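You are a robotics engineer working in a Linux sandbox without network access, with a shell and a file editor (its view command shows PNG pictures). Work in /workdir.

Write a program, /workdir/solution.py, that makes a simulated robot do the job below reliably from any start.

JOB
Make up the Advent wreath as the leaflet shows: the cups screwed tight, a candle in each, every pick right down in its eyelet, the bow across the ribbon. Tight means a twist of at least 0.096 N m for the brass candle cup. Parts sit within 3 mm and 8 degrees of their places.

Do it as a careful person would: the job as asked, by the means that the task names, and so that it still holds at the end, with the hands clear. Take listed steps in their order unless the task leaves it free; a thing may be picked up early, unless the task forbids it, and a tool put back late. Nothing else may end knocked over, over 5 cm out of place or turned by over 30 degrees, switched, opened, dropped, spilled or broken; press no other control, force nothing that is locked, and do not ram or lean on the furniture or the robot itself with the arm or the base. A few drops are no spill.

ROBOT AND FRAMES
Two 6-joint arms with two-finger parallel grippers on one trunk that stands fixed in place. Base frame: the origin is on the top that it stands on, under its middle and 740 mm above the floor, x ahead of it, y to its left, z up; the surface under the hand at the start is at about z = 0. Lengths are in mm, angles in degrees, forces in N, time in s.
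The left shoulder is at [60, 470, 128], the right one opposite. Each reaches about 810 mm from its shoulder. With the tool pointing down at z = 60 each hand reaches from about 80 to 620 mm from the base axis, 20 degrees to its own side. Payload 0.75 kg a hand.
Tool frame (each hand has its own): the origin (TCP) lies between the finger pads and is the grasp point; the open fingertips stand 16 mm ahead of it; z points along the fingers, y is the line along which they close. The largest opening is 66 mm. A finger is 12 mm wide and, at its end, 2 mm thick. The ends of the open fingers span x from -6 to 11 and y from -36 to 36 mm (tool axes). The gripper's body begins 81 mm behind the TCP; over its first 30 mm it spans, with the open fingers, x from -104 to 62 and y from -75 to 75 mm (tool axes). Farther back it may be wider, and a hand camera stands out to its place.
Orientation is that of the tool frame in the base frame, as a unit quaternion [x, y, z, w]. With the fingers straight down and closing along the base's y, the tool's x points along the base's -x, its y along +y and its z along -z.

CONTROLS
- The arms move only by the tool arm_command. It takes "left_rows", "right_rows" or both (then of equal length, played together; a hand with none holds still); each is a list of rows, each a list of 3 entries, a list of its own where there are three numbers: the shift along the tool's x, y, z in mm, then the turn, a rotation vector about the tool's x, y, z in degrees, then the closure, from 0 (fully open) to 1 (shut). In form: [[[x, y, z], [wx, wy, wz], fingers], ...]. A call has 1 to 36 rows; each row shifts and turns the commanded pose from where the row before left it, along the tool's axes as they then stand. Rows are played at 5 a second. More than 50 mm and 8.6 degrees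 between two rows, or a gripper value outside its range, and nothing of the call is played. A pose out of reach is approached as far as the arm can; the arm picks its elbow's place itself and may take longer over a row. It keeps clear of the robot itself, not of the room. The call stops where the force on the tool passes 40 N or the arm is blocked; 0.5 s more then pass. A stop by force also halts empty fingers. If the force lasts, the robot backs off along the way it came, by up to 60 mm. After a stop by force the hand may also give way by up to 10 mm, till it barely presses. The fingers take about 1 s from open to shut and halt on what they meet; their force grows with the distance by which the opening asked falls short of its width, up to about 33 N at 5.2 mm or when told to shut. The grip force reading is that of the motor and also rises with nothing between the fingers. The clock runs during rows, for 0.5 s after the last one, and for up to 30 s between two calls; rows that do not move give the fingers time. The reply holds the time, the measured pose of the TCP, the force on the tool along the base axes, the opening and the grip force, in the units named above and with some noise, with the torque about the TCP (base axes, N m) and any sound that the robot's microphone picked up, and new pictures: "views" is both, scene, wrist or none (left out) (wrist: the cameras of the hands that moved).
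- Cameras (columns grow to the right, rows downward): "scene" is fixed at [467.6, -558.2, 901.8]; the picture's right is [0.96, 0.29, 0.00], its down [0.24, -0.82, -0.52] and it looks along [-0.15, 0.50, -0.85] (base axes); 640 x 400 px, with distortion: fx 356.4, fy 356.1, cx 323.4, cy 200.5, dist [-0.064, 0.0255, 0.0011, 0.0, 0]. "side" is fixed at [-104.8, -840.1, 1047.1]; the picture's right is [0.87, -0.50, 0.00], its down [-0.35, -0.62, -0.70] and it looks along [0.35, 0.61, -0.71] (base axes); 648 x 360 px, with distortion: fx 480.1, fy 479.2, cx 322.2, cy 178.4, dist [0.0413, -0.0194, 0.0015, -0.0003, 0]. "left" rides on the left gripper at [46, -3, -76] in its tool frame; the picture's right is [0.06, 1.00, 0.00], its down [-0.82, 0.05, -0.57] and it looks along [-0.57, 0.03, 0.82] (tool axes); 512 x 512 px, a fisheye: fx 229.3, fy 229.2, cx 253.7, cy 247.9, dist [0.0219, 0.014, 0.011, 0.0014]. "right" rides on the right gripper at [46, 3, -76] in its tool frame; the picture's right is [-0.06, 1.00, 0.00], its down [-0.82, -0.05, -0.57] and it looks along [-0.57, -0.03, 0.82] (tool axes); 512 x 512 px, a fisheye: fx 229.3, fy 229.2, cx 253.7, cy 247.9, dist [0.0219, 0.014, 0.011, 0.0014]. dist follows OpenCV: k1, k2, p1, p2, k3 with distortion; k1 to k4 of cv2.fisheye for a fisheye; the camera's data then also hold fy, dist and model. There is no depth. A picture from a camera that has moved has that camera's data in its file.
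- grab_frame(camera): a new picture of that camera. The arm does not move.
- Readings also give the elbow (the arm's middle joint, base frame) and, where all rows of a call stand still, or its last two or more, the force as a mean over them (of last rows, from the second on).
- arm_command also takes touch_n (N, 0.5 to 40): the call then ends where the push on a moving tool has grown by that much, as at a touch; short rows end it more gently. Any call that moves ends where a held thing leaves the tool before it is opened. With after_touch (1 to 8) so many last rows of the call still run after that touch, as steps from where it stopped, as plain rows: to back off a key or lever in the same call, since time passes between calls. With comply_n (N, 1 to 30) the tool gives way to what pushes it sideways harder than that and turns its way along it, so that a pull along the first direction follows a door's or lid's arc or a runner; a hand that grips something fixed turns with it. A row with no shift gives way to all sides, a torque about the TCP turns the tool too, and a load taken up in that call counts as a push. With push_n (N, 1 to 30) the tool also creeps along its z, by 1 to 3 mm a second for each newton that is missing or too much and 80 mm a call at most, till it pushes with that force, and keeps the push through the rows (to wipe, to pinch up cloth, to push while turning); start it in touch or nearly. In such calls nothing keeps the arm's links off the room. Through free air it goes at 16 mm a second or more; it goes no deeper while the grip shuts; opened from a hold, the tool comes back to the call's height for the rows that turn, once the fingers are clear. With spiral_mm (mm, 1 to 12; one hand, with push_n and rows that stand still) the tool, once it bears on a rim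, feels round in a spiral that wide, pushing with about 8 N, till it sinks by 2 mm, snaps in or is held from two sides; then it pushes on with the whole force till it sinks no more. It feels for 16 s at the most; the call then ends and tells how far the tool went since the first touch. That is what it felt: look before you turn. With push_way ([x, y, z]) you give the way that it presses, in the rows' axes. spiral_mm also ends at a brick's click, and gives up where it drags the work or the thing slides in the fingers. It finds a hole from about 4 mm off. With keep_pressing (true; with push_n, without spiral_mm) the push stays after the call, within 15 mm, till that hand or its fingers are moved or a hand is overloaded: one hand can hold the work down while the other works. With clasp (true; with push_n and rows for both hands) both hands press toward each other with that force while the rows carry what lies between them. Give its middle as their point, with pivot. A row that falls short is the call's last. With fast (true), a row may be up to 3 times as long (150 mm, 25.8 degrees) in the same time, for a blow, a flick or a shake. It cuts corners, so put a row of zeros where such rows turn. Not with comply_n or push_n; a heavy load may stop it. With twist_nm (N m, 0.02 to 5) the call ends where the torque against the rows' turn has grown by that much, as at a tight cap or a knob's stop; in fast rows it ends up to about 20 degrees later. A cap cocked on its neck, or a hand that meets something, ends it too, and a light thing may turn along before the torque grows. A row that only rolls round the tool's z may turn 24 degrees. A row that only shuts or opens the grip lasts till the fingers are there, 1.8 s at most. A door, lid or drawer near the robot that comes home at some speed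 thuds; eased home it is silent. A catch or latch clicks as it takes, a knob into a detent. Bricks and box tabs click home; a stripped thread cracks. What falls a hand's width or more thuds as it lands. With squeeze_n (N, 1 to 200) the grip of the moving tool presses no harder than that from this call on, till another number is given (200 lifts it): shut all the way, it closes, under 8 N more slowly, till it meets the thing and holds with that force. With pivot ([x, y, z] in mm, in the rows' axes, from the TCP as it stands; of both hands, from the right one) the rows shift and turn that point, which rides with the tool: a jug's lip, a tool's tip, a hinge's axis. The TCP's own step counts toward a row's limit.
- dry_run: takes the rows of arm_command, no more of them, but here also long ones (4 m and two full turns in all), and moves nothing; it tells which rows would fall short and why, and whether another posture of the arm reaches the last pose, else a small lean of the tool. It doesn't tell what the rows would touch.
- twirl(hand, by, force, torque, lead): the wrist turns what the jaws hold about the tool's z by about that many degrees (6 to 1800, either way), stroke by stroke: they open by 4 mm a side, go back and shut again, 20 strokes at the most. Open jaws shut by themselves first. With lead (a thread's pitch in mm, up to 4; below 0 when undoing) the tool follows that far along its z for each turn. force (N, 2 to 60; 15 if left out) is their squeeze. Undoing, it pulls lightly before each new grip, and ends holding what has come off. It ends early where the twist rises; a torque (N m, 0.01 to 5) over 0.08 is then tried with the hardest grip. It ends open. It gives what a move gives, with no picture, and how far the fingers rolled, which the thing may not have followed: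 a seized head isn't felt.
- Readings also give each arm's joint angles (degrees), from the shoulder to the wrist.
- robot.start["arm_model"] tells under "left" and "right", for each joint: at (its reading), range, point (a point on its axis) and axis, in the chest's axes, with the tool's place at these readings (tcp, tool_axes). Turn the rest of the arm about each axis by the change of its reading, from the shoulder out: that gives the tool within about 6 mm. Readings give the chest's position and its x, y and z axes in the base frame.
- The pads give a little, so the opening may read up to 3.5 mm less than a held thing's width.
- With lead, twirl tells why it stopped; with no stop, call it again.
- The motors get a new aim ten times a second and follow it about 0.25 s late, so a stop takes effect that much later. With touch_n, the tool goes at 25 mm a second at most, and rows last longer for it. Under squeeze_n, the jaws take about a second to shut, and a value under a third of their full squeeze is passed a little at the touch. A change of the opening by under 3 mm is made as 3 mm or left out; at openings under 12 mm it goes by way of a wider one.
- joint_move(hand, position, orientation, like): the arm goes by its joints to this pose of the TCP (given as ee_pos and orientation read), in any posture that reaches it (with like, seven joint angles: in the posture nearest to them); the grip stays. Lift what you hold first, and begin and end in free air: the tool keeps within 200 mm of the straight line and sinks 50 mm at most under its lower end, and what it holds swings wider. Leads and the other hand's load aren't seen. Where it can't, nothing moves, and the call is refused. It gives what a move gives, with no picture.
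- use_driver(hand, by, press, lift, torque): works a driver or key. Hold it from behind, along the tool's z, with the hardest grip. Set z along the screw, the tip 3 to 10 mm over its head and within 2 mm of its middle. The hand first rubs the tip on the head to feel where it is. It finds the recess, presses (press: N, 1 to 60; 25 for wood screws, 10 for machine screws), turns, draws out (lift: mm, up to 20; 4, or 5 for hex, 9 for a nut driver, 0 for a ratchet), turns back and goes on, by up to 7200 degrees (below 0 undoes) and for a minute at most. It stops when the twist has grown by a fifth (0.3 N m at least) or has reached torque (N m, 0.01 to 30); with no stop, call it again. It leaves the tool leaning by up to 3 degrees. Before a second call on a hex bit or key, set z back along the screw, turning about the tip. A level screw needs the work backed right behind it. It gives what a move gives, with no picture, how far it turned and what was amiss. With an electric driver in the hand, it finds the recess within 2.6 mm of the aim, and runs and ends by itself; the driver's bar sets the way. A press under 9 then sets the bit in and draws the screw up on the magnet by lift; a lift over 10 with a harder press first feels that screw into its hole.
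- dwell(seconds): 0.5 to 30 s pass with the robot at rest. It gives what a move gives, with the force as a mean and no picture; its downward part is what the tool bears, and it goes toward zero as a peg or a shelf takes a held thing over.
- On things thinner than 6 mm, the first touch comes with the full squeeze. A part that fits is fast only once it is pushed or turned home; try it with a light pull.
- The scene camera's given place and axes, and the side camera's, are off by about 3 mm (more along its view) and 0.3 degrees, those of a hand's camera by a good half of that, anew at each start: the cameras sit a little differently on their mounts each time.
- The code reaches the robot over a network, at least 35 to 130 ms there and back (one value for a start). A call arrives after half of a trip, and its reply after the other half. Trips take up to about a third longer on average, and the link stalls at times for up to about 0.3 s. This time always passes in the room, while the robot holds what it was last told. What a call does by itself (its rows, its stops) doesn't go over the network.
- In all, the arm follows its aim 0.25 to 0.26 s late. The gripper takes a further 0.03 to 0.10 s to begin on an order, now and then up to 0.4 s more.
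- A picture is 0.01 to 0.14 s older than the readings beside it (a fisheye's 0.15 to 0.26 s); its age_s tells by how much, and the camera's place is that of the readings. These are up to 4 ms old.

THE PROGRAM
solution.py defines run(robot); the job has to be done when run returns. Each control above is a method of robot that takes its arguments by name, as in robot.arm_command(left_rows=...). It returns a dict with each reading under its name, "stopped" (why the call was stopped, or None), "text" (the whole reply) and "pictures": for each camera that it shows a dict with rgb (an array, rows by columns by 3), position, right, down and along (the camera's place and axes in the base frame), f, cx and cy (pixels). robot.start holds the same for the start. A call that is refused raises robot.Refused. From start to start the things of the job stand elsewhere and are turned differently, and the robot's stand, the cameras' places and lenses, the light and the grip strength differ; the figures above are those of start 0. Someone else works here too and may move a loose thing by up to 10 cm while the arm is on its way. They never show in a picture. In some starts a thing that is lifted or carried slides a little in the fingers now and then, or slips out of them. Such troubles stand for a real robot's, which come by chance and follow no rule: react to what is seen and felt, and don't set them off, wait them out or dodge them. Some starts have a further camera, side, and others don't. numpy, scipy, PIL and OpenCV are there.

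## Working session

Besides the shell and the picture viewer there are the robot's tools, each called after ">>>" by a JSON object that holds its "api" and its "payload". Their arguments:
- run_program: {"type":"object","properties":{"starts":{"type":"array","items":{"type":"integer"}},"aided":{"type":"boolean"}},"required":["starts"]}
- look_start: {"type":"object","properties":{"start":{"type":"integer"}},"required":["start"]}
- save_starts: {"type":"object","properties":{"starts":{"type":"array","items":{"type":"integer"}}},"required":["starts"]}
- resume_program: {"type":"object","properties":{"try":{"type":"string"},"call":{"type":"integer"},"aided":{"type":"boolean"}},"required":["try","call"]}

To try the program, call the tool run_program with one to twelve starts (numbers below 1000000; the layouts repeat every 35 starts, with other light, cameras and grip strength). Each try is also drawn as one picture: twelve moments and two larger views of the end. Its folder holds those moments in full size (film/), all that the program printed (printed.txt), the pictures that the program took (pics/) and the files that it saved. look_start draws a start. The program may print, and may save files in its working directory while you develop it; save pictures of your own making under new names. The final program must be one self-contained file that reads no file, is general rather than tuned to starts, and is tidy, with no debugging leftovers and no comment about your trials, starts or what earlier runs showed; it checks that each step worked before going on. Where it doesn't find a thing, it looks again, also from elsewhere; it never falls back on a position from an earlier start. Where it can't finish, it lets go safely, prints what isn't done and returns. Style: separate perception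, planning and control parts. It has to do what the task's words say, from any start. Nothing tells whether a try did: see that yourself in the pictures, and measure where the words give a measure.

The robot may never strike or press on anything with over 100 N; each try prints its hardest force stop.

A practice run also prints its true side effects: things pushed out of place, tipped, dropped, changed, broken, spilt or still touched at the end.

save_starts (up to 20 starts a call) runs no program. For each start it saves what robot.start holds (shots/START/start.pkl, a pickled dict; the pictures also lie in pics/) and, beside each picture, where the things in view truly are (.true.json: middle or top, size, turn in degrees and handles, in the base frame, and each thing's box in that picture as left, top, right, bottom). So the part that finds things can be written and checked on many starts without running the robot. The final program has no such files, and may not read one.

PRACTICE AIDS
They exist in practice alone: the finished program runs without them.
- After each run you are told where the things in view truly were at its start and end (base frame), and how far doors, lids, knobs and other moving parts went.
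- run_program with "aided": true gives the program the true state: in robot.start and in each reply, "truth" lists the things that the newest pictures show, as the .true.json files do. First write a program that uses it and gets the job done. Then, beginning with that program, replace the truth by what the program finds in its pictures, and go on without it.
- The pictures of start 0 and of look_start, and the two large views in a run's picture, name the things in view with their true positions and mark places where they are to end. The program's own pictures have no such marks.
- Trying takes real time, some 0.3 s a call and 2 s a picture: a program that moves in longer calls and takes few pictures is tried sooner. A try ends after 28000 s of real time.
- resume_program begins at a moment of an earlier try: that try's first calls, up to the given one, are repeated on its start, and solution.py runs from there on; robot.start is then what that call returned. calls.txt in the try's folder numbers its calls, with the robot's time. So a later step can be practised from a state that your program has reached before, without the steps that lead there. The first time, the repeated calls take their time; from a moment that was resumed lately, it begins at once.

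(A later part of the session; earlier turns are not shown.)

>>> {"api": "run_program", "payload": {"starts": [1,3,7,12,16,2,8,23,0,14], "aided": true}}

```text
start 1: the program ran to its end; ended at 2378 s after 1452 calls; force stops 0; side effects: none; picture: runs/022_start1/film.png
truly, at the start (base frame, mm): fir ring middle [359.0, -42.0, 32.0], turned 1.0 degrees; advent candle middle [455.0, 168.0, 63.0], turned -90.0 degrees; advent candle middle [454.0, 228.0, 63.0], turned -90.0 degrees; advent candle middle [454.0, 288.0, 63.0], turned -90.0 degrees; advent candle middle [453.0, 348.0, 63.0], turned -90.0 degrees; red bauble pick middle [437.0, -202.0, 40.0], turned -90.0 degrees; pine cone pick middle [438.0, -282.0, 45.0], turned -90.0 degrees; gold bauble pick middle [473.0, -365.0, 38.0], turned -100.0 degrees; gold bauble pick middle [347.0, -203.0, 40.0], turned -90.0 degrees; red bauble pick middle [348.0, -283.0, 40.0], turned -90.0 degrees; pine cone pick middle [349.0, -363.0, 45.0], turned -90.0 degrees; stiff bow pick middle [206.0, -284.0, 30.0], turned 68.0 degrees; brass candle cup middle [344.0, 205.0, 28.0], turned 148.0 degrees; brass candle cup middle [379.0, 327.0, 28.0], turned 170.0 degrees; brass candle cup middle [194.0, 210.0, 28.0], turned 54.0 degrees; brass candle cup middle [217.0, 317.0, 28.0], turned 124.0 degrees
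truly, at the end (base frame, mm): fir ring middle [353.0, -37.0, 32.0], turned 1.0 degrees; advent candle middle [422.0, -105.0, 107.0], turned 151.0 degrees; advent candle middle [419.0, 29.0, 107.0], turned -136.0 degrees; advent candle middle [285.0, 26.0, 107.0], turned -131.0 degrees; advent candle middle [288.0, -108.0, 107.0], turned -152.0 degrees; red bauble pick middle [446.0, -62.0, 52.0], turned -64.0 degrees; pine cone pick middle [445.0, -13.0, 57.0], turned -41.0 degrees; gold bauble pick middle [327.0, 52.0, 52.0], turned -72.0 degrees; gold bauble pick middle [376.0, 53.0, 52.0], turned -118.0 degrees; red bauble pick middle [262.0, -66.0, 52.0], turned -30.0 degrees; pine cone pick middle [261.0, -17.0, 57.0], turned -33.0 degrees; stiff bow pick middle [355.0, -134.0, 44.0], turned 0.0 degrees; brass candle cup middle [422.0, -105.0, 60.0], turned 156.0 degrees; brass candle cup middle [285.0, 26.0, 60.0], turned 135.0 degrees; brass candle cup middle [419.0, 29.0, 60.0], turned 56.0 degrees; brass candle cup middle [287.0, -108.0, 60.0], turned 70.0 degrees

start 3: the program ran to its end; ended at 2039 s after 1166 calls; force stops 0; side effects: aw candle3 is still touched; picture: runs/022_start3/film.png
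truly, at the start (base frame, mm): fir ring middle [350.0, -16.0, 32.0], turned -89.0 degrees; advent candle middle [429.0, 166.0, 63.0], turned -89.0 degrees; advent candle middle [428.0, 226.0, 63.0], turned -89.0 degrees; advent candle middle [426.0, 286.0, 63.0], turned -89.0 degrees; advent candle middle [425.0, 346.0, 63.0], turned -89.0 degrees; red bauble pick middle [416.0, -205.0, 40.0], turned -89.0 degrees; pine cone pick middle [418.0, -285.0, 45.0], turned -89.0 degrees; gold bauble pick middle [420.0, -365.0, 40.0], turned -89.0 degrees; gold bauble pick middle [326.0, -206.0, 40.0], turned -89.0 degrees; red bauble pick middle [328.0, -286.0, 40.0], turned -89.0 degrees; pine cone pick middle [369.0, -337.0, 43.0], turned -119.0 degrees; stiff bow pick middle [198.0, -299.0, 30.0], turned 100.0 degrees; brass candle cup middle [367.0, 196.0, 28.0], turned -93.0 degrees; brass candle cup middle [367.0, 307.0, 28.0], turned -84.0 degrees; brass candle cup middle [255.0, 197.0, 28.0], turned 73.0 degrees; brass candle cup middle [174.0, 318.0, 28.0], turned -136.0 degrees
truly, at the end (base frame, mm): fir ring middle [350.0, -18.0, 32.0], turned -90.0 degrees; advent candle middle [281.0, -85.0, 107.0], turned -166.0 degrees; advent candle middle [415.0, -84.0, 107.0], turned 144.0 degrees; advent candle middle [427.0, 286.0, 63.0], turned -86.0 degrees; advent candle middle [237.0, 247.0, 175.0], turned -137.0 degrees; red bauble pick middle [324.0, -109.0, 52.0], turned -61.0 degrees; pine cone pick middle [373.0, -109.0, 57.0], turned -73.0 degrees; gold bauble pick middle [439.0, 8.0, 52.0], turned -13.0 degrees; gold bauble pick middle [440.0, -42.0, 52.0], turned -60.0 degrees; red bauble pick middle [323.0, 74.0, 52.0], turned -78.0 degrees;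 pine cone pick middle [372.0, 74.0, 57.0], turned -98.0 degrees; stiff bow pick middle [253.0, -18.0, 44.0], turned 90.0 degrees; brass candle cup middle [281.0, -85.0, 60.0], turned -155.0 degrees; brass candle cup middle [298.0, 320.0, 28.0], turned -110.0 degrees; brass candle cup middle [415.0, -85.0, 60.0], turned 21.0 degrees; brass candle cup middle [174.0, 318.0, 28.0], turned -136.0 degrees
Trouble('the cup could not be fitted')
Refused('it found no way there; nothing moved')
Refused('it found no way there; nothing moved')

start 7: the program ran to its end; ended at 2439 s after 1423 calls; force stops 0; side effects: none; picture: runs/022_start7/film.png
truly, at the start (base frame, mm): fir ring middle [382.0, -82.0, 32.0], turned -91.0 degrees; advent candle middle [468.0, 96.0, 63.0], turned -91.0 degrees; advent candle middle [469.0, 156.0, 63.0], turned -91.0 degrees; advent candle middle [470.0, 216.0, 63.0], turned -91.0 degrees; advent candle middle [471.0, 276.0, 63.0], turned -91.0 degrees; red bauble pick middle [442.0, -273.0, 40.0], turned -91.0 degrees; pine cone pick middle [441.0, -353.0, 45.0], turned -91.0 degrees; gold bauble pick middle [460.0, -420.0, 39.0], turned -150.0 degrees; gold bauble pick middle [352.0, -272.0, 40.0], turned -91.0 degrees; red bauble pick middle [351.0, -352.0, 40.0], turned -91.0 degrees; pine cone pick middle [375.0, -412.0, 43.0], turned -148.0 degrees; stiff bow pick middle [184.0, -344.0, 18.0], turned 152.0 degrees; brass candle cup middle [392.0, 93.0, 28.0], turned 63.0 degrees; brass candle cup middle [344.0, 223.0, 28.0], turned -126.0 degrees; brass candle cup middle [308.0, 116.0, 28.0], turned -47.0 degrees; brass candle cup middle [214.0, 272.0, 28.0], turned 178.0 degrees
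truly, at the end (base frame, mm): fir ring middle [384.0, -88.0, 32.0], turned -97.0 degrees; advent candle middle [306.0, -146.0, 107.0], turned 165.0 degrees; advent candle middle [439.0, -163.0, 107.0], turned 158.0 degrees; advent candle middle [457.0, -30.0, 107.0], turned -126.0 degrees; advent candle middle [324.0, -13.0, 107.0], turned -121.0 degrees; red bauble pick middle [345.0, -176.0, 52.0], turned -67.0 degrees; pine cone pick middle [394.0, -182.0, 57.0], turned -59.0 degrees; gold bauble pick middle [476.0, -75.0, 52.0], turned 130.0 degrees; gold bauble pick middle [469.0, -124.0, 52.0], turned -66.0 degrees; red bauble pick middle [369.0, 6.0, 52.0], turned -92.0 degrees; pine cone pick middle [418.0, 0.0, 57.0], turned -125.0 degrees; stiff bow pick middle [287.0, -75.0, 44.0], turned -97.0 degrees; brass candle cup middle [306.0, -146.0, 60.0], turned 43.0 degrees; brass candle cup middle [457.0, -30.0, 60.0], turned -118.0 degrees; brass candle cup middle [439.0, -163.0, 60.0], turned -74.0 degrees; brass candle cup middle [324.0, -13.0, 60.0], turned 132.0 degrees

start 12: the program ran to its end; ended at 2540 s after 1657 calls; force stops 0; side effects: none; picture: runs/022_start12/film.png
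truly, at the start (base frame, mm): fir ring middle [390.0, -69.0, 32.0], turned -91.0 degrees; advent candle middle [476.0, 110.0, 63.0], turned -91.0 degrees; advent candle middle [477.0, 170.0, 63.0], turned -91.0 degrees; advent candle middle [478.0, 230.0, 63.0], turned -91.0 degrees; advent candle middle [479.0, 290.0, 63.0], turned -91.0 degrees; red bauble pick middle [451.0, -234.0, 38.0], turned 59.0 degrees; pine cone pick middle [475.0, -330.0, 43.0], turned -153.0 degrees; gold bauble pick middle [469.0, -432.0, 38.0], turned -63.0 degrees; gold bauble pick middle [359.0, -258.0, 40.0], turned -91.0 degrees; red bauble pick middle [358.0, -338.0, 40.0], turned -91.0 degrees; pine cone pick middle [386.0, -414.0, 43.0], turned 108.0 degrees; stiff bow pick middle [262.0, -278.0, 30.0], turned 30.0 degrees; brass candle cup middle [357.0, 139.0, 28.0], turned 170.0 degrees; brass candle cup middle [379.0, 250.0, 28.0], turned 94.0 degrees; brass candle cup middle [186.0, 182.0, 16.0], turned -124.0 degrees; brass candle cup middle [251.0, 305.0, 28.0], turned -160.0 degrees
truly, at the end (base frame, mm): fir ring middle [387.0, -74.0, 32.0], turned -98.0 degrees; advent candle middle [309.0, -131.0, 107.0], turned -154.0 degrees; advent candle middle [442.0, -150.0, 107.0], turned 140.0 degrees; advent candle middle [461.0, -17.0, 107.0], turned -116.0 degrees; advent candle middle [327.0, 2.0, 107.0], turned -121.0 degrees; red bauble pick middle [348.0, -161.0, 52.0], turned 44.0 degrees; pine cone pick middle [397.0, -168.0, 57.0], turned -104.0 degrees; gold bauble pick middle [480.0, -62.0, 52.0], turned 9.0 degrees; gold bauble pick middle [473.0, -111.0, 52.0], turned -93.0 degrees; red bauble pick middle [373.0, 20.0, 52.0], turned -94.0 degrees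; pine cone pick middle [422.0, 14.0, 57.0], turned 148.0 degrees; stiff bow pick middle [291.0, -61.0, 44.0], turned 83.0 degrees; brass candle cup middle [309.0, -131.0, 60.0], turned 152.0 degrees; brass candle cup middle [442.0, -150.0, 60.0], turned -91.0 degrees; brass candle cup middle [461.0, -17.0, 60.0], turned 178.0 degrees; brass candle cup middle [328.0, 2.0, 60.0], turned -178.0 degrees

start 16: the program ran to its end; ended at 2458 s after 1522 calls; force stops 0; side effects: none; picture: runs/022_start16/film.png
truly, at the start (base frame, mm): fir ring middle [366.0, -20.0, 32.0], turned -91.0 degrees; advent candle middle [451.0, 159.0, 63.0], turned -91.0 degrees; advent candle middle [451.0, 219.0, 63.0], turned -91.0 degrees; advent candle middle [452.0, 279.0, 63.0], turned -91.0 degrees; advent candle middle [453.0, 339.0, 63.0], turned -91.0 degrees; red bauble pick middle [427.0, -210.0, 40.0], turned -91.0 degrees; pine cone pick middle [426.0, -290.0, 45.0], turned -91.0 degrees; gold bauble pick middle [407.0, -403.0, 38.0], turned 96.0 degrees; gold bauble pick middle [315.0, -221.0, 38.0], turned -133.0 degrees; red bauble pick middle [295.0, -318.0, 38.0], turned -107.0 degrees; pine cone pick middle [335.0, -369.0, 45.0], turned -91.0 degrees; stiff bow pick middle [233.0, -332.0, 30.0], turned 56.0 degrees; brass candle cup middle [356.0, 180.0, 28.0], turned -91.0 degrees; brass candle cup middle [332.0, 316.0, 28.0], turned -65.0 degrees; brass candle cup middle [196.0, 230.0, 28.0], turned 81.0 degrees; brass candle cup middle [255.0, 345.0, 28.0], turned -124.0 degrees
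truly, at the end (base frame, mm): fir ring middle [366.0, -25.0, 32.0], turned -95.0 degrees; advent candle middle [291.0, -86.0, 107.0], turned -157.0 degrees; advent candle middle [425.0, -97.0, 107.0], turned 119.0 degrees; advent candle middle [435.0, 37.0, 107.0], turned -126.0 degrees; advent candle middle [302.0, 48.0, 107.0], turned -140.0 degrees; red bauble pick middle [331.0, -114.0, 52.0], turned -74.0 degrees; pine cone pick middle [381.0, -118.0, 57.0], turned -66.0 degrees; gold bauble pick middle [457.0, -7.0, 52.0], turned 173.0 degrees; gold bauble pick middle [453.0, -56.0, 52.0], turned -147.0 degrees; red bauble pick middle [346.0, 69.0, 52.0], turned -107.0 degrees; pine cone pick middle [395.0, 65.0, 57.0], turned -87.0 degrees; stiff bow pick middle [269.0, -17.0, 44.0], turned 88.0 degrees; brass candle cup middle [291.0, -86.0, 60.0], turned -121.0 degrees; brass candle cup middle [436.0, 37.0, 60.0], turned -101.0 degrees; brass candle cup middle [425.0, -97.0, 60.0], turned 168.0 degrees; brass candle cup middle [302.0, 48.0, 60.0], turned -135.0 degrees

start 2: the program ran to its end; ended at 2337 s after 1486 calls; force stops 0; side effects: none; picture: runs/022_start2/film.png
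truly, at the start (base frame, mm): fir ring middle [364.0, -86.0, 32.0], turned 84.0 degrees; advent candle middle [463.0, 96.0, 63.0], turned -91.0 degrees; advent candle middle [465.0, 156.0, 63.0], turned -91.0 degrees; advent candle middle [466.0, 216.0, 63.0], turned -91.0 degrees; advent candle middle [467.0, 276.0, 63.0], turned -91.0 degrees; red bauble pick middle [436.0, -274.0, 40.0], turned -91.0 degrees; pine cone pick middle [434.0, -354.0, 45.0], turned -91.0 degrees; gold bauble pick middle [587.0, -433.0, 11.0], turned 123.0 degrees; gold bauble pick middle [346.0, -272.0, 40.0], turned -91.0 degrees; red bauble pick middle [345.0, -352.0, 40.0], turned -91.0 degrees; pine cone pick middle [343.0, -432.0, 45.0], turned -91.0 degrees; stiff bow pick middle [174.0, -286.0, 18.0], turned 63.0 degrees; brass candle cup middle [407.0, 109.0, 28.0], turned -155.0 degrees; brass candle cup middle [404.0, 217.0, 28.0], turned 114.0 degrees; brass candle cup middle [229.0, 124.0, 28.0], turned -128.0 degrees; brass candle cup middle [223.0, 270.0, 28.0], turned 85.0 degrees
truly, at the end (base frame, mm): fir ring middle [369.0, -90.0, 32.0], turned 78.0 degrees; advent candle middle [451.0, -39.0, 107.0], turned -83.0 degrees; advent candle middle [320.0, -11.0, 107.0], turned -140.0 degrees; advent candle middle [334.0, 102.0, 63.0], turned -115.0 degrees; advent candle middle [467.0, 276.0, 63.0], turned -91.0 degrees; red bauble pick middle [415.0, -6.0, 52.0], turned -126.0 degrees; pine cone pick middle [367.0, 5.0, 57.0], turned -88.0 degrees; gold bauble pick middle [206.0, -192.0, 23.0], turned 16.0 degrees; gold bauble pick middle [287.0, -48.0, 52.0], turned -76.0 degrees; red bauble pick middle [377.0, -186.0, 52.0], turned -139.0 degrees; pine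 cone pick middle [328.0, -175.0, 57.0], turned -109.0 degrees; stiff bow pick middle [465.0, -110.0, 44.0], turned 79.0 degrees; brass candle cup middle [451.0, -39.0, 60.0], turned 165.0 degrees; brass candle cup middle [423.0, -170.0, 60.0], turned 40.0 degrees; brass candle cup middle [320.0, -11.0, 60.0], turned -151.0 degrees; brass candle cup middle [223.0, 271.0, 28.0], turned 85.0 degrees
Refused('it found no way there; nothing moved')
Refused('it found no way there; nothing moved')
Trouble('the candle could not be fitted')

start 8: the program ran to its end; ended at 3143 s after 1929 calls; force stops 0; side effects: none; picture: runs/022_start8/film.png
truly, at the start (base frame, mm): fir ring middle [342.0, -2.0, 32.0], turned -92.0 degrees; advent candle middle [430.0, 176.0, 63.0], turned -92.0 degrees; advent candle middle [432.0, 236.0, 63.0], turned -92.0 degrees; advent candle middle [433.0, 296.0, 63.0], turned -92.0 degrees; advent candle middle [435.0, 356.0, 63.0], turned -92.0 degrees; red bauble pick middle [400.0, -194.0, 40.0], turned -92.0 degrees; pine cone pick middle [398.0, -274.0, 45.0], turned -92.0 degrees; gold bauble pick middle [396.0, -354.0, 40.0], turned -92.0 degrees; gold bauble pick middle [289.0, -184.0, 39.0], turned 179.0 degrees; red bauble pick middle [308.0, -271.0, 40.0], turned -92.0 degrees; pine cone pick middle [352.0, -347.0, 26.0], turned 94.0 degrees; stiff bow pick middle [128.0, -220.0, 18.0], turned -136.0 degrees; brass candle cup middle [351.0, 195.0, 28.0], turned 163.0 degrees; brass candle cup middle [338.0, 283.0, 28.0], turned -92.0 degrees; brass candle cup middle [139.0, 214.0, 16.0], turned 144.0 degrees; brass candle cup middle [172.0, 382.0, 28.0], turned 133.0 degrees
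truly, at the end (base frame, mm): fir ring middle [349.0, -10.0, 32.0], turned -98.0 degrees; advent candle middle [271.0, -67.0, 107.0], turned -152.0 degrees; advent candle middle [404.0, -85.0, 107.0], turned -140.0 degrees; advent candle middle [423.0, 48.0, 107.0], turned -119.0 degrees; advent candle middle [290.0, 66.0, 107.0], turned -124.0 degrees; red bauble pick middle [310.0, -97.0, 52.0], turned -79.0 degrees; pine cone pick middle [359.0, -104.0, 57.0], turned -73.0 degrees; gold bauble pick middle [442.0, 2.0, 52.0], turned -15.0 degrees; gold bauble pick middle [435.0, -47.0, 52.0], turned -135.0 degrees; red bauble pick middle [336.0, 85.0, 52.0], turned -109.0 degrees; pine cone pick middle [383.0, 78.0, 61.0], turned 171.0 degrees; stiff bow pick middle [253.0, 3.0, 44.0], turned -98.0 degrees; brass candle cup middle [271.0, -67.0, 60.0], turned 118.0 degrees; brass candle cup middle [404.0, -85.0, 60.0], turned -149.0 degrees; brass candle cup middle [423.0, 48.0, 60.0], turned 177.0 degrees; brass candle cup middle [290.0, 66.0, 60.0], turned -10.0 degrees
Trouble('the cup could not be fitted')

start 23: the program ran to its end; ended at 2065 s after 1253 calls; force stops 0; side effects: aw pick0 is still touched; picture: runs/022_start23/film.png
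truly, at the start (base frame, mm): fir ring middle [364.0, -42.0, 32.0], turned -92.0 degrees; advent candle middle [453.0, 135.0, 63.0], turned -92.0 degrees; advent candle middle [455.0, 195.0, 63.0], turned -92.0 degrees; advent candle middle [457.0, 255.0, 63.0], turned -92.0 degrees; advent candle middle [459.0, 315.0, 63.0], turned -92.0 degrees; red bauble pick middle [434.0, -213.0, 39.0], turned 137.0 degrees; pine cone pick middle [453.0, -284.0, 43.0], turned 137.0 degrees; gold bauble pick middle [439.0, -395.0, 38.0], turned -14.0 degrees; gold bauble pick middle [330.0, -231.0, 40.0], turned -92.0 degrees; red bauble pick middle [327.0, -311.0, 40.0], turned -92.0 degrees; pine cone pick middle [286.0, -404.0, 43.0], turned -133.0 degrees; stiff bow pick middle [187.0, -268.0, 20.0], turned 19.0 degrees; brass candle cup middle [330.0, 174.0, 28.0], turned 122.0 degrees; brass candle cup middle [352.0, 257.0, 28.0], turned 58.0 degrees; brass candle cup middle [172.0, 194.0, 20.0], turned -139.0 degrees; brass candle cup middle [245.0, 341.0, 28.0], turned -133.0 degrees
truly, at the end (base frame, mm): fir ring middle [360.0, -43.0, 32.0], turned -94.0 degrees; advent candle middle [453.0, 135.0, 63.0], turned -92.0 degrees; advent candle middle [455.0, 195.0, 63.0], turned -92.0 degrees; advent candle middle [457.0, 255.0, 63.0], turned -92.0 degrees; advent candle middle [459.0, 315.0, 63.0], turned -92.0 degrees; red bauble pick middle [302.0, -130.0, 274.0], turned -108.0 degrees; pine cone pick middle [376.0, -136.0, 57.0], turned 171.0 degrees; gold bauble pick middle [451.0, -25.0, 52.0], turned -35.0 degrees; gold bauble pick middle [448.0, -73.0, 52.0], turned -96.0 degrees; red bauble pick middle [327.0, -311.0, 40.0], turned -92.0 degrees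; pine cone pick middle [388.0, 47.0, 57.0], turned -132.0 degrees; stiff bow pick middle [187.0, -268.0, 20.0], turned 19.0 degrees; brass candle cup middle [286.0, -106.0, 60.0], turned 93.0 degrees; brass candle cup middle [420.0, -114.0, 60.0], turned -45.0 degrees; brass candle cup middle [429.0, 20.0, 60.0], turned 5.0 degrees; brass candle cup middle [295.0, 28.0, 60.0], turned 135.0 degrees
Refused('it found no way there; nothing moved')
Refused('it found no way there; nothing moved')

start 0: the program ran to its end; ended at 3237 s after 1916 calls; force stops 0; side effects: none; picture: runs/022_start0/film.png
truly, at the start (base frame, mm): fir ring middle [376.0, -64.0, 32.0], turned -94.0 degrees; advent candle middle [470.0, 110.0, 63.0], turned -94.0 degrees; advent candle middle [474.0, 170.0, 63.0], turned -94.0 degrees; advent candle middle [478.0, 230.0, 63.0], turned -94.0 degrees; advent candle middle [481.0, 290.0, 63.0], turned -94.0 degrees; red bauble pick middle [453.0, -272.0, 38.0], turned -33.0 degrees; pine cone pick middle [423.0, -338.0, 45.0], turned -94.0 degrees; gold bauble pick middle [418.0, -418.0, 40.0], turned -94.0 degrees; gold bauble pick middle [338.0, -252.0, 40.0], turned -94.0 degrees; red bauble pick middle [333.0, -332.0, 40.0], turned -94.0 degrees; pine cone pick middle [299.0, -398.0, 43.0], turned -85.0 degrees; stiff bow pick middle [164.0, -303.0, 18.0], turned 3.0 degrees; brass candle cup middle [377.0, 136.0, 28.0], turned -94.0 degrees; brass candle cup middle [408.0, 198.0, 28.0], turned -17.0 degrees; brass candle cup middle [306.0, 149.0, 28.0], turned -2.0 degrees; brass candle cup middle [203.0, 306.0, 20.0], turned 167.0 degrees
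truly, at the end (base frame, mm): fir ring middle [414.0, -208.0, 46.0], turned -88.0 degrees; advent candle middle [349.0, -267.0, 131.0], turned -161.0 degrees; advent candle middle [483.0, -264.0, 126.0], turned 132.0 degrees; advent candle middle [478.0, 230.0, 63.0], turned -96.0 degrees; advent candle middle [409.0, -187.0, 23.0], turned -70.0 degrees; red bauble pick middle [390.0, -297.0, 77.0], turned 11.0 degrees; pine cone pick middle [440.0, -296.0, 80.0], turned -13.0 degrees; gold bauble pick middle [504.0, -179.0, 60.0], turned -18.0 degrees; gold bauble pick middle [505.0, -228.0, 65.0], turned -23.0 degrees; red bauble pick middle [386.0, -115.0, 57.0], turned -63.0 degrees; pine cone pick middle [435.0, -113.0, 60.0], turned -85.0 degrees; stiff bow pick middle [317.0, -208.0, 62.0], turned 92.0 degrees; brass candle cup middle [347.0, -273.0, 85.0], turned -109.0 degrees; brass candle cup middle [478.0, -136.0, 65.0], turned -39.0 degrees; brass candle cup middle [482.0, -270.0, 80.0], turned -11.0 degrees; brass candle cup middle [195.0, 306.0, 19.0], turned 162.0 degrees
Trouble('the cup could not be fitted')
Trouble('the cup could not be fitted')
Trouble('the candle could not be fitted')

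start 14: the program ran to its end; ended at 3260 s after 1611 calls; force stops 0; side effects: none; picture: runs/022_start14/film.png
truly, at the start (base frame, mm): fir ring middle [351.0, -7.0, 32.0], turned -179.0 degrees; advent candle middle [442.0, 195.0, 63.0], turned -91.0 degrees; advent candle middle [443.0, 255.0, 63.0], turned -91.0 degrees; advent candle middle [444.0, 315.0, 63.0], turned -91.0 degrees; advent candle middle [445.0, 375.0, 63.0], turned -91.0 degrees; red bauble pick middle [451.0, -202.0, 38.0], turned -3.0 degrees; pine cone pick middle [415.0, -255.0, 45.0], turned -91.0 degrees; gold bauble pick middle [403.0, -358.0, 38.0], turned -46.0 degrees; gold bauble pick middle [326.0, -174.0, 40.0], turned -91.0 degrees; red bauble pick middle [325.0, -254.0, 40.0], turned -91.0 degrees; pine cone pick middle [293.0, -313.0, 43.0], turned 0.0 degrees; stiff bow pick middle [109.0, -267.0, 18.0], turned -94.0 degrees; brass candle cup middle [380.0, 190.0, 28.0], turned 45.0 degrees; brass candle cup middle [335.0, 346.0, 28.0], turned 4.0 degrees; brass candle cup middle [278.0, 234.0, 28.0], turned -11.0 degrees; brass candle cup middle [251.0, 334.0, 28.0], turned 74.0 degrees
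truly, at the end (base frame, mm): fir ring middle [371.0, -13.0, 32.0], turned 168.0 degrees; advent candle middle [442.0, 195.0, 63.0], turned -91.0 degrees; advent candle middle [443.0, 255.0, 63.0], turned -91.0 degrees; advent candle middle [444.0, 315.0, 63.0], turned -91.0 degrees; advent candle middle [445.0, 375.0, 63.0], turned -91.0 degrees; red bauble pick middle [451.0, -202.0, 38.0], turned -3.0 degrees; pine cone pick middle [415.0, -255.0, 45.0], turned -91.0 degrees; gold bauble pick middle [403.0, -358.0, 38.0], turned -46.0 degrees; gold bauble pick middle [326.0, -174.0, 40.0], turned -91.0 degrees; red bauble pick middle [325.0, -254.0, 40.0], turned -91.0 degrees; pine cone pick middle [293.0, -313.0, 43.0], turned 0.0 degrees; stiff bow pick middle [109.0, -267.0, 18.0], turned -94.0 degrees; brass candle cup middle [320.0, 69.0, 60.0], turned -6.0 degrees; brass candle cup middle [291.0, -62.0, 60.0], turned -28.0 degrees; brass candle cup middle [368.0, -38.0, 31.0], turned -151.0 degrees; brass candle cup middle [423.0, -91.0, 60.0], turned 58.0 degrees
Trouble('the cup could not be fitted')
Trouble('the cup could not be fitted')
Trouble('the cup could not be fitted')
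```

```bash
cd /workdir && cp -r src src_ctx6 && for s in 1 7 12 16 8 3 2 23 0 14; do echo "--- $s"; grep -E "TROUBLE|handover|locate ring|EXC" runs/022_start$s/dev.txt | cut -c1-130; done
```

```text
--- 1
718 1171 TROUBLE the cup does not sit right
729 1188 locate ring 6.458557605743408 [364.  -38.5 270.3] was [365.3 -40.3 270.3]
--- 7
879 1542 TROUBLE the gold bauble is not seen clearly in the hand
903 1574 locate ring 6.120466232299805 [383.5 -87.  171.5] was [382.8 -87.1 171.5]
--- 12
273 487 TROUBLE the cup does not sit right
284 504 locate ring 6.659463405609131 [384.5 -70.  178.2] was [385.5 -69.9 178.2]
--- 16
74 170 TROUBLE the cup is not between the fingers
85 184 locate ring 7.542118072509766 [359.  -19.  179.4] was [359.3 -18.8 179.4]
--- 8
221 412 TROUBLE the cup is not between the fingers
232 427 locate ring 7.136560440063477 [340.5  -3.  177.4] was [341.2  -2.6 177.4]
429 756 TROUBLE the right arm stopped: stopped in row 3 (right hand): the held thing left the tool; the commanded pose is now the 
440 771 locate ring 6.67495059967041 [353.  -16.  176.8] was [340.5  -6.4 174.8]
480 852 TROUBLE the right arm stopped: stopped in row 3 (right hand): the held thing left the tool; the commanded pose is now the 
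480 852 EXC Traceback (most recent call last):
491 870 locate ring 6.81564474105835 [344.5 -10.  174.1] was [353.1 -16.  176.1]
718 1311 TROUBLE the left arm stopped: stopped in row 4 (left hand): the held thing left the tool; the commanded pose is now the m
730 1326 locate ring 6.816218376159668 [346.   -8.5 172.7] was [346.5  -8.6 172.7]
1207 2058 handover to left -29.0 119.99999999999999 [290.  -0. 130.] [52.1 24.8 81.3 36.7 64.1 71. ]
1221 2083 handover to right 0.0 33.0 [290.  -0. 130.] [65.  14.2 97.2 -5.  34.3  4.7]
1225 2091 TROUBLE the gold bauble is not where it was
1251 2125 locate ring 5.918243408203125 [350.  -12.5 172. ] was [350.2 -12.7 172. ]
1477 2428 handover to left -29.0 119.99999999999999 [190.  -0. 130.] [ 69.2   7.3 109.6  29.   27.8  81.6]
1491 2461 TROUBLE the gold bauble is not seen clearly in the hand
1516 2491 locate ring 5.893427848815918 [348.5 -12.5 172. ] was [350.3 -12.8 172. ]
--- 3
367 652 TROUBLE the cup is not between the fingers
379 674 locate ring 6.942352294921875 [346.  -23.5 178.5] was [346.5 -22.8 178.5]
424 781 TROUBLE the cup is not between the fingers
436 802 locate ring 6.883479595184326 [344.5 -23.5 178.5] was [346.  -23.5 178.5]
481 905 TROUBLE the cup is not between the fingers
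481 905 EXC Traceback (most recent call last):
493 925 locate ring 6.908138751983643 [346.  -23.5 178.5] was [344.5 -23.5 178.5]
543 1043 handover to right 11.0 24.0 [190.  -0. 200.] [ 71.4  17.1 132.2  -7.7 -77.1   1.5]
543 1043 EXC rt(aim / DEG, 2, 0).tolist(),
566 1077 locate ring 7.0349907875061035 [344.5 -23.5 178.5] was [346.  -23.5 178.5]
1078 1903 locate ring 3.4975991249084473 [347. -18. 179.] was [347.1 -22.7 179. ]
1086 1914 locate ring 3.4795756340026855 [346.5 -18.  179. ] was [347. -18. 179.]
1086 1914 TROUBLE the seat for the candle is not to be seen
1108 1940 locate ring 2.9619555473327637 [346.5 -14.  177. ] was [346.5 -18.  179. ]
1156 2032 EXC rt(aim / DEG, 2, 0).tolist(),
1163 2039 EXC rt(aim / DEG, 2, 0).tolist(),
--- 2
402 695 handover to right 11.0 24.0 [290.  -0. 200.] [ 71.2  23.1 122.4  19.8 -76.9  -2.1]
402 695 EXC rt(aim / DEG, 2, 0).tolist(),
424 733 locate ring 7.372409343719482 [373.  -88.  349.2] was [374.2 -87.4 349.2]
1024 1599 EXC rt(aim / DEG, 2, 0).tolist(),
1045 1628 locate ring 6.09975528717041 [372.5 -88.5 348.5] was [373.5 -87.9 348.5]
1367 2146 locate ring 2.9660847187042236 [372.  -82.  352.2] was [374.1 -88.9 348.2]
1375 2158 locate ring 3.0199248790740967 [372.  -82.  350.2] was [372.  -82.  352.2]
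1375 2158 TROUBLE the seat for the candle is not to be seen
1392 2176 TROUBLE the left arm finds no free way
1403 2191 locate ring 3.4726736545562744 [372.  -82.  350.2] was [372.  -82.  350.2]
1460 2307 locate ring 2.952685832977295 [372.  -82.  352.2] was [372.  -82.  350.2]
1468 2319 locate ring 3.1554675102233887 [372.  -82.  350.2] was [372.  -82.  352.2]
1468 2319 TROUBLE the seat for the candle is not to be seen
1468 2319 EXC Traceback (most recent call last):
1484 2336 EXC uring handling of the above exception, another exception occurred:
--- 23
451 781 TROUBLE the left arm stopped: stopped in row 1 (left hand): the held thing left the tool; the commanded pose is now the me
454 784 TROUBLE the left arm finds no free way
465 801 locate ring 6.8301849365234375 [360.5 -47.5 175.6] was [362.4 -47.9 175.6]
1015 1634 handover to left -29.0 119.99999999999999 [190.   0. 200.] [ 68.6   1.3 105.1  27.   33.9  90.6]
1029 1668 handover to right 0.0 33.0 [290.   0. 130.] [64.9 14.8 95.8 -4.4 36.8  3.2]
1033 1676 TROUBLE the gold bauble is not where it was
1059 1711 locate ring 6.127719402313232 [360.5 -48.5 175.6] was [360.4 -48.1 175.6]
1151 1888 EXC rt(aim / DEG, 2, 0).tolist(),
1173 1917 locate ring 5.728468418121338 [360.  -46.  175.3] was [359.8 -48.3 175.3]
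1229 2038 locate ring 4.551473140716553 [356.  -50.  175.3] was [360.  -46.  175.3]
1237 2052 locate ring 4.133139133453369 [356.  -50.  175.3] was [356.  -50.  175.3]
1237 2052 TROUBLE the seat for the red bauble is not to be seen
1244 2059 EXC rt(aim / DEG, 2, 0).tolist(),
1250 2065 EXC rt(aim / DEG, 2, 0).tolist(),
--- 0
203 370 TROUBLE the right arm stopped: stopped in row 4 (right hand): the held thing left the tool; the commanded pose is now the 
214 386 locate ring 7.017874717712402 [385.  -85.  182.8] was [375.  -73.  176.8]
255 478 TROUBLE the right arm stopped: stopped in row 4 (right hand): the held thing left the tool; the commanded pose is now the 
266 497 locate ring 7.086429119110107 [377.5 -85.5 174.6] was [385.  -85.8 182.6]
307 592 TROUBLE the right arm stopped: stopped in row 1 (right hand): the held thing left the tool; the commanded pose is now the 
307 592 EXC Traceback (most recent call last):
318 611 locate ring 7.253208160400391 [369.5 -85.5 169.6] was [377.7 -86.1 175.6]
509 956 TROUBLE the cup is not between the fingers
520 971 locate ring 6.9189605712890625 [370.  -90.  167.4] was [370.3 -89.3 167.4]
639 1220 TROUBLE the cup does not sit right
650 1238 locate ring 6.379550457000732 [370.  -88.5 167.1] was [370.3 -90.3 167.1]
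872 1612 TROUBLE the cup is not between the fingers
883 1632 locate ring 6.852840423583984 [378. -90. 164.] was [378.5 -90.6 164. ]
929 1746 TROUBLE the cup is not between the fingers
940 1765 locate ring 6.890171051025391 [378. -90. 164.] was [378. -90. 164.]
986 1883 TROUBLE the cup is not between the fingers
986 1883 EXC Traceback (most recent call last):
997 1900 locate ring 6.8022308349609375 [378. -90. 164.] was [378. -90. 164.]
1702 2900 TROUBLE the candle does not sit right
1713 2918 locate ring 4.501741886138916 [376.5 -86.  162. ] was [378.7 -91.8 164. ]
1786 3050 handover to right 22.0 29.999999999999996 [290.   0. 200.] [47.8 20.6 80.7 51.1 69.  61.7]
1866 3168 locate ring 1.5423001050949097 [ 412.  -142.5  162.6] was [422.3 -97.9 162.6]
1899 3218 TROUBLE the candle does not sit right
1908 3230 TROUBLE the left arm cannot reach that far
1908 3230 EXC Traceback (most recent call last):
1916 3237 EXC  occurred:
--- 14
229 393 TROUBLE the left arm stopped: stopped in row 3 (left hand): the held thing left the tool; the commanded pose is now the me
240 412 locate ring 7.398923397064209 [340.   -8.   93.4] was [347.4  -3.6  91.4]
288 505 TROUBLE the left arm stopped: stopped in row 4 (left hand): the held thing left the tool; the commanded pose is now the me
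299 520 locate ring 7.562899589538574 [356.  -12.   88.3] was [339.8  -8.   94.3]
341 605 TROUBLE the left arm stopped: stopped in row 4 (left hand): the held thing left the tool; the commanded pose is now the me
341 605 EXC Traceback (most recent call last):
352 621 locate ring 7.463508129119873 [366.   -2.5  80.4] was [355.5 -12.2  88.4]
475 832 TROUBLE the cup does not sit right
487 853 locate ring 7.678584575653076 [366.5  -2.5  79.9] was [367.6  -3.5  79.9]
680 1210 TROUBLE the cup is not between the fingers
691 1226 locate ring 7.675575256347656 [367.5  -3.5  79.4] was [368.4  -4.8  79.4]
865 1527 TROUBLE the right arm stopped: stopped in row 1 (right hand): the held thing left the tool; the commanded pose is now the
876 1543 locate ring 7.031423568725586 [378.5 -16.   78.3] was [366.6  -4.7  78.3]
917 1636 TROUBLE the right arm stopped: stopped in row 1 (right hand): the held thing left the tool; the commanded pose is now the
917 1636 EXC Traceback (most recent call last):
928 1654 locate ring 7.147838115692139 [370.  -10.5  77.3] was [379.  -15.7  79.3]
1135 2155 TROUBLE no cup is to be seen
1146 2172 locate ring 7.216521739959717 [370.  -10.5  77.3] was [370.  -10.5  77.3]
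1353 2671 TROUBLE no cup is to be seen
1364 2688 locate ring 7.239252090454102 [370.5 -11.   77.3] was [370.  -10.5  77.3]
1571 3200 TROUBLE no cup is to be seen
1571 3200 EXC Traceback (most recent call last):
1582 3217 locate ring 7.2762651443481445 [370.5 -11.   77.3] was [370.5 -11.   77.3]
```

View /workdir/runs/022_start1/film.png

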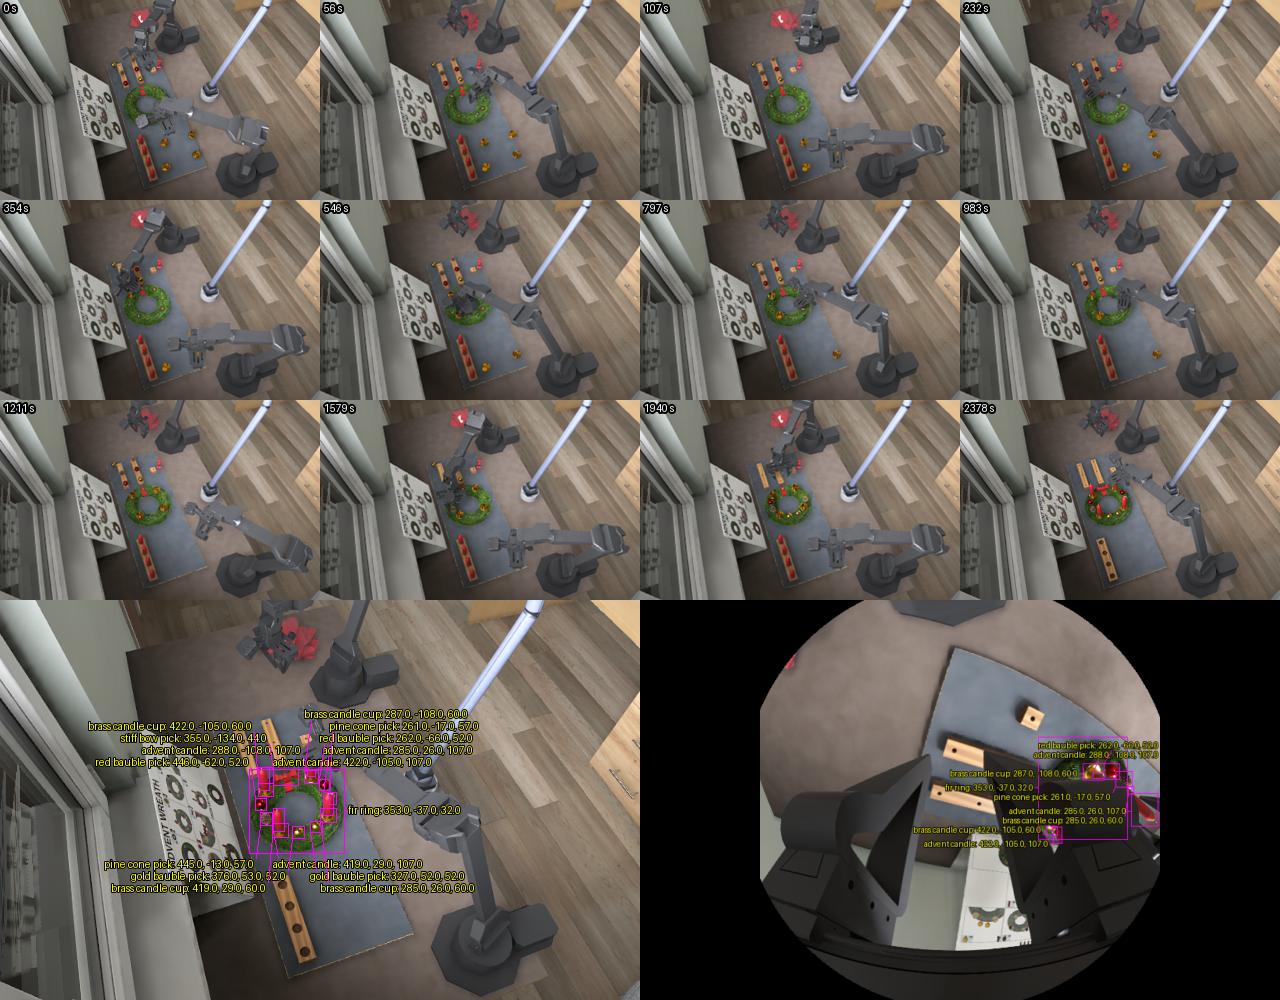

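```bash
cd /workdir && for s in 1 3 7 12 16 2 8 23 0 14; do echo $s $(stat -c %y runs/022_start$s/film.png | cut -c12-19) $(ls runs/022_start$s/pics | grep -c png) $(du -sm runs/022_start$s | cut -f1); done; df -h /workdir | tail -1; grep -vE "TRUE|down" runs/022_start1/dev.txt | sed -n 3,60p | cut -c1-170
```

```text
1 00:00:00 251 130
3 00:00:00 260 126
7 00:00:00 260 128
12 00:00:00 278 123
16 00:00:00 299 134
2 00:00:00 277 135
8 00:00:00 367 166
23 00:00:00 221 104
0 00:00:00 415 200
14 00:00:00 485 222
/dev/vda        252G  4.7G   77G   6% /
58 108 ===== cup 0
67 162    examine cup [354.3 201.8  27.4] T0 q0.89
67 162 grasp left cost 2.4 11.0 35.0
70 169    hover cup [353.3 200.7  29.5] T0 q0.87
73 173    at [1.1 0.5 0.2]
74 175    closed l [353.6 202.9  46.2] F [-1.8  1.4  0.8] op 27.1 22.8 
78 184    held moved [-1.   0.1  0.4  0.   0.4 -0. ] tip [14.4  0.1 29.7] op 27.1
78 184    held cup [ 5.2  0.1 16.7] T145 q0.88
80 186    seat 0 [0, 4, 5] [ 437.3 -112.4   45.3] ring [369.4 -45.7 270.7]
88 194    poke -1 [-0.2  5.6  0.5] end [0. 0.] [ 4.2 -4.9 -0.6] 27.1
98 205    poke 0 [ 0.2  0.1 -0.3] end [ 0.5 -1.1] [ 1.2 -1.6  2.4] 27.1
105 213    poke 1 [-3.2 -0.9 14.9] end [ 0.4 -0.8] [-0.8  1.2  0. ] 27.1
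114 223    poke 2 [-1.4 -0.   5.6] end [0. 0.] [ 2.4 -2.9  0.6] 27.1
118 228    held moved [-0.1  0.1  0.3 -0.   0.1  0. ] tip [14.3  0.2 30. ] op 27.1
118 228    held cup [ 5.   0.2 17. ] T144 q0.90
120 230    seat 0 [0, 4, 5] [ 437.8 -113.2   44.8] ring [370.2 -46.3 270.5]
130 240    poke -1 [0.5 4.9 0.8] end [0. 0.] [ 0.4 -0.6  1.6] 27.1
139 250    poke 0 [-1.3 -0.7  4.2] end [ 0.5 -0.5] [ 1.2 -2.2 -0.5] 27.1
150 262    poke 1 [-1.3  1.   0.9] end [-0.  0.] [ 3.3 -1.3  8.2] 27.1
161 273    poke 2 [ 1.2  0.3 -3.5] end [ 0.1 -1. ] [ 0.1 -0.5  8.7] 27.1
167 280    done cup [ 436.3 -111.    64.5] T3 q0.87
167 280    seated? [-1.7  1.9  0.5] [-1.1  0.9 -0.4] askew 0
167 280 screw right lean 0 span 300
171 292    cup cup [ 435.8 -112.4   64.9] T0 q0.96
173 295    at [-0.4  0.3  0.9]
174 297    closed r [ 435.8 -112.    82.2] F [0.9 0.5 1.9] op 27.1 21.7 
190 320    twist 180:0.09 200:0.05 220:0.05 240:0.04 260:0.03 280:0.03 300:0.04 [ 2.1  2.4 -1.3] 27.1
195 337    cup cup [ 435.8 -113.    63.9] T0 q0.96
197 340    at [-0.9 -1.3 -1.5]
198 342    closed r [ 434.3 -113.2   79.8] F [-1.9 -2.7  0.6] op 27.1 22.9 
215 365    twist 185:0.09 205:0.06 225:0.03 245:0.04 265:0.04 285:0.04 305:0.09 [-1.5 -3.  -0.7] 27.1
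220 382    cup cup [ 435.8 -112.7   63.3] T0 q0.96
222 385    at [-0.  -0.4  0.1]
223 387    closed r [ 434.6 -112.9   79.8] F [0.4 0.1 4.4] op 27.1 22.4 
239 410    twist 180:0.02 200:0.06 220:0.04 240:0.04 260:0.03 280:0.05 300:0.03 [-3.3 -4.   1.4] 27.1
244 427    cup cup [ 434.4 -114.9   62.3] T0 q0.96
246 430    at [-1.3 -0.   0.3]
247 432    closed r [ 433.  -115.2   77.5] F [0.8 1.2 3.1] op 27.1 22.5 
261 450    twist 140:0.06 160:0.07 180:0.16 185:0.15 190:0.19 195:0.23 200:0.27 [1.3 1.2 7. ] 27.1
265 455    cup cup [ 435.2 -114.6   60. ] T0 q0.96
265 455 ===== cup 1
274 479    examine cup [205.6 206.9  28.6] T0 q0.83
274 479 grasp left cost 0.2 11.0 12.0
277 488    hover cup [204.7 205.7  28.8] T1 q0.91
280 492    at [ 0.1 -0.4  0.5]
281 494    closed l [202.7 206.3  46.4] F [ 0.4 -0.   2.2] op 27.1 22.5 
285 502    held moved [-1.1  0.4 -0.6  0.  -0.2 -0. ] tip [ 4.9  0.4 33.3] op 27.1
285 502    held cup [ 1.7  0.4 17.6] T168 q0.94
287 505    seat 1 [1, 4, 7] [436.4  21.3  45.3] ring [368.4 -45.2 269.5]
295 514    poke -1 [0.7 5.3 2.7] end [0. 0.] [ 2.5 -3.8  0.7] 27.1
306 526    poke 0 [-1.1 -0.1 -3.5] end [ 0.3 -1. ] [-0.2  0.6  8.7] 27.1
312 533    done cup [434.1  22.   66.6] T3 q0.90
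312 533    seated? [-2.   0.5  2.6] [-1.3 -0.1  0.8] askew 0
312 533 screw left lean 18 span 160
315 539    cup cup [434.5  23.6  64. ] T0 q0.76
317 541    at [-0.6  0.6  1.4]
318 544    closed l [431.7  23.4  83.2] F [ 0.4 -0.8 -0.3] op 27.4 22.5 
327 556    twist 40:0.06 60:0.02 80:0.04 100:0.01 120:0.03 140:0.04 160:0.05 [-5.1  4.5  0. ] 27.4
```

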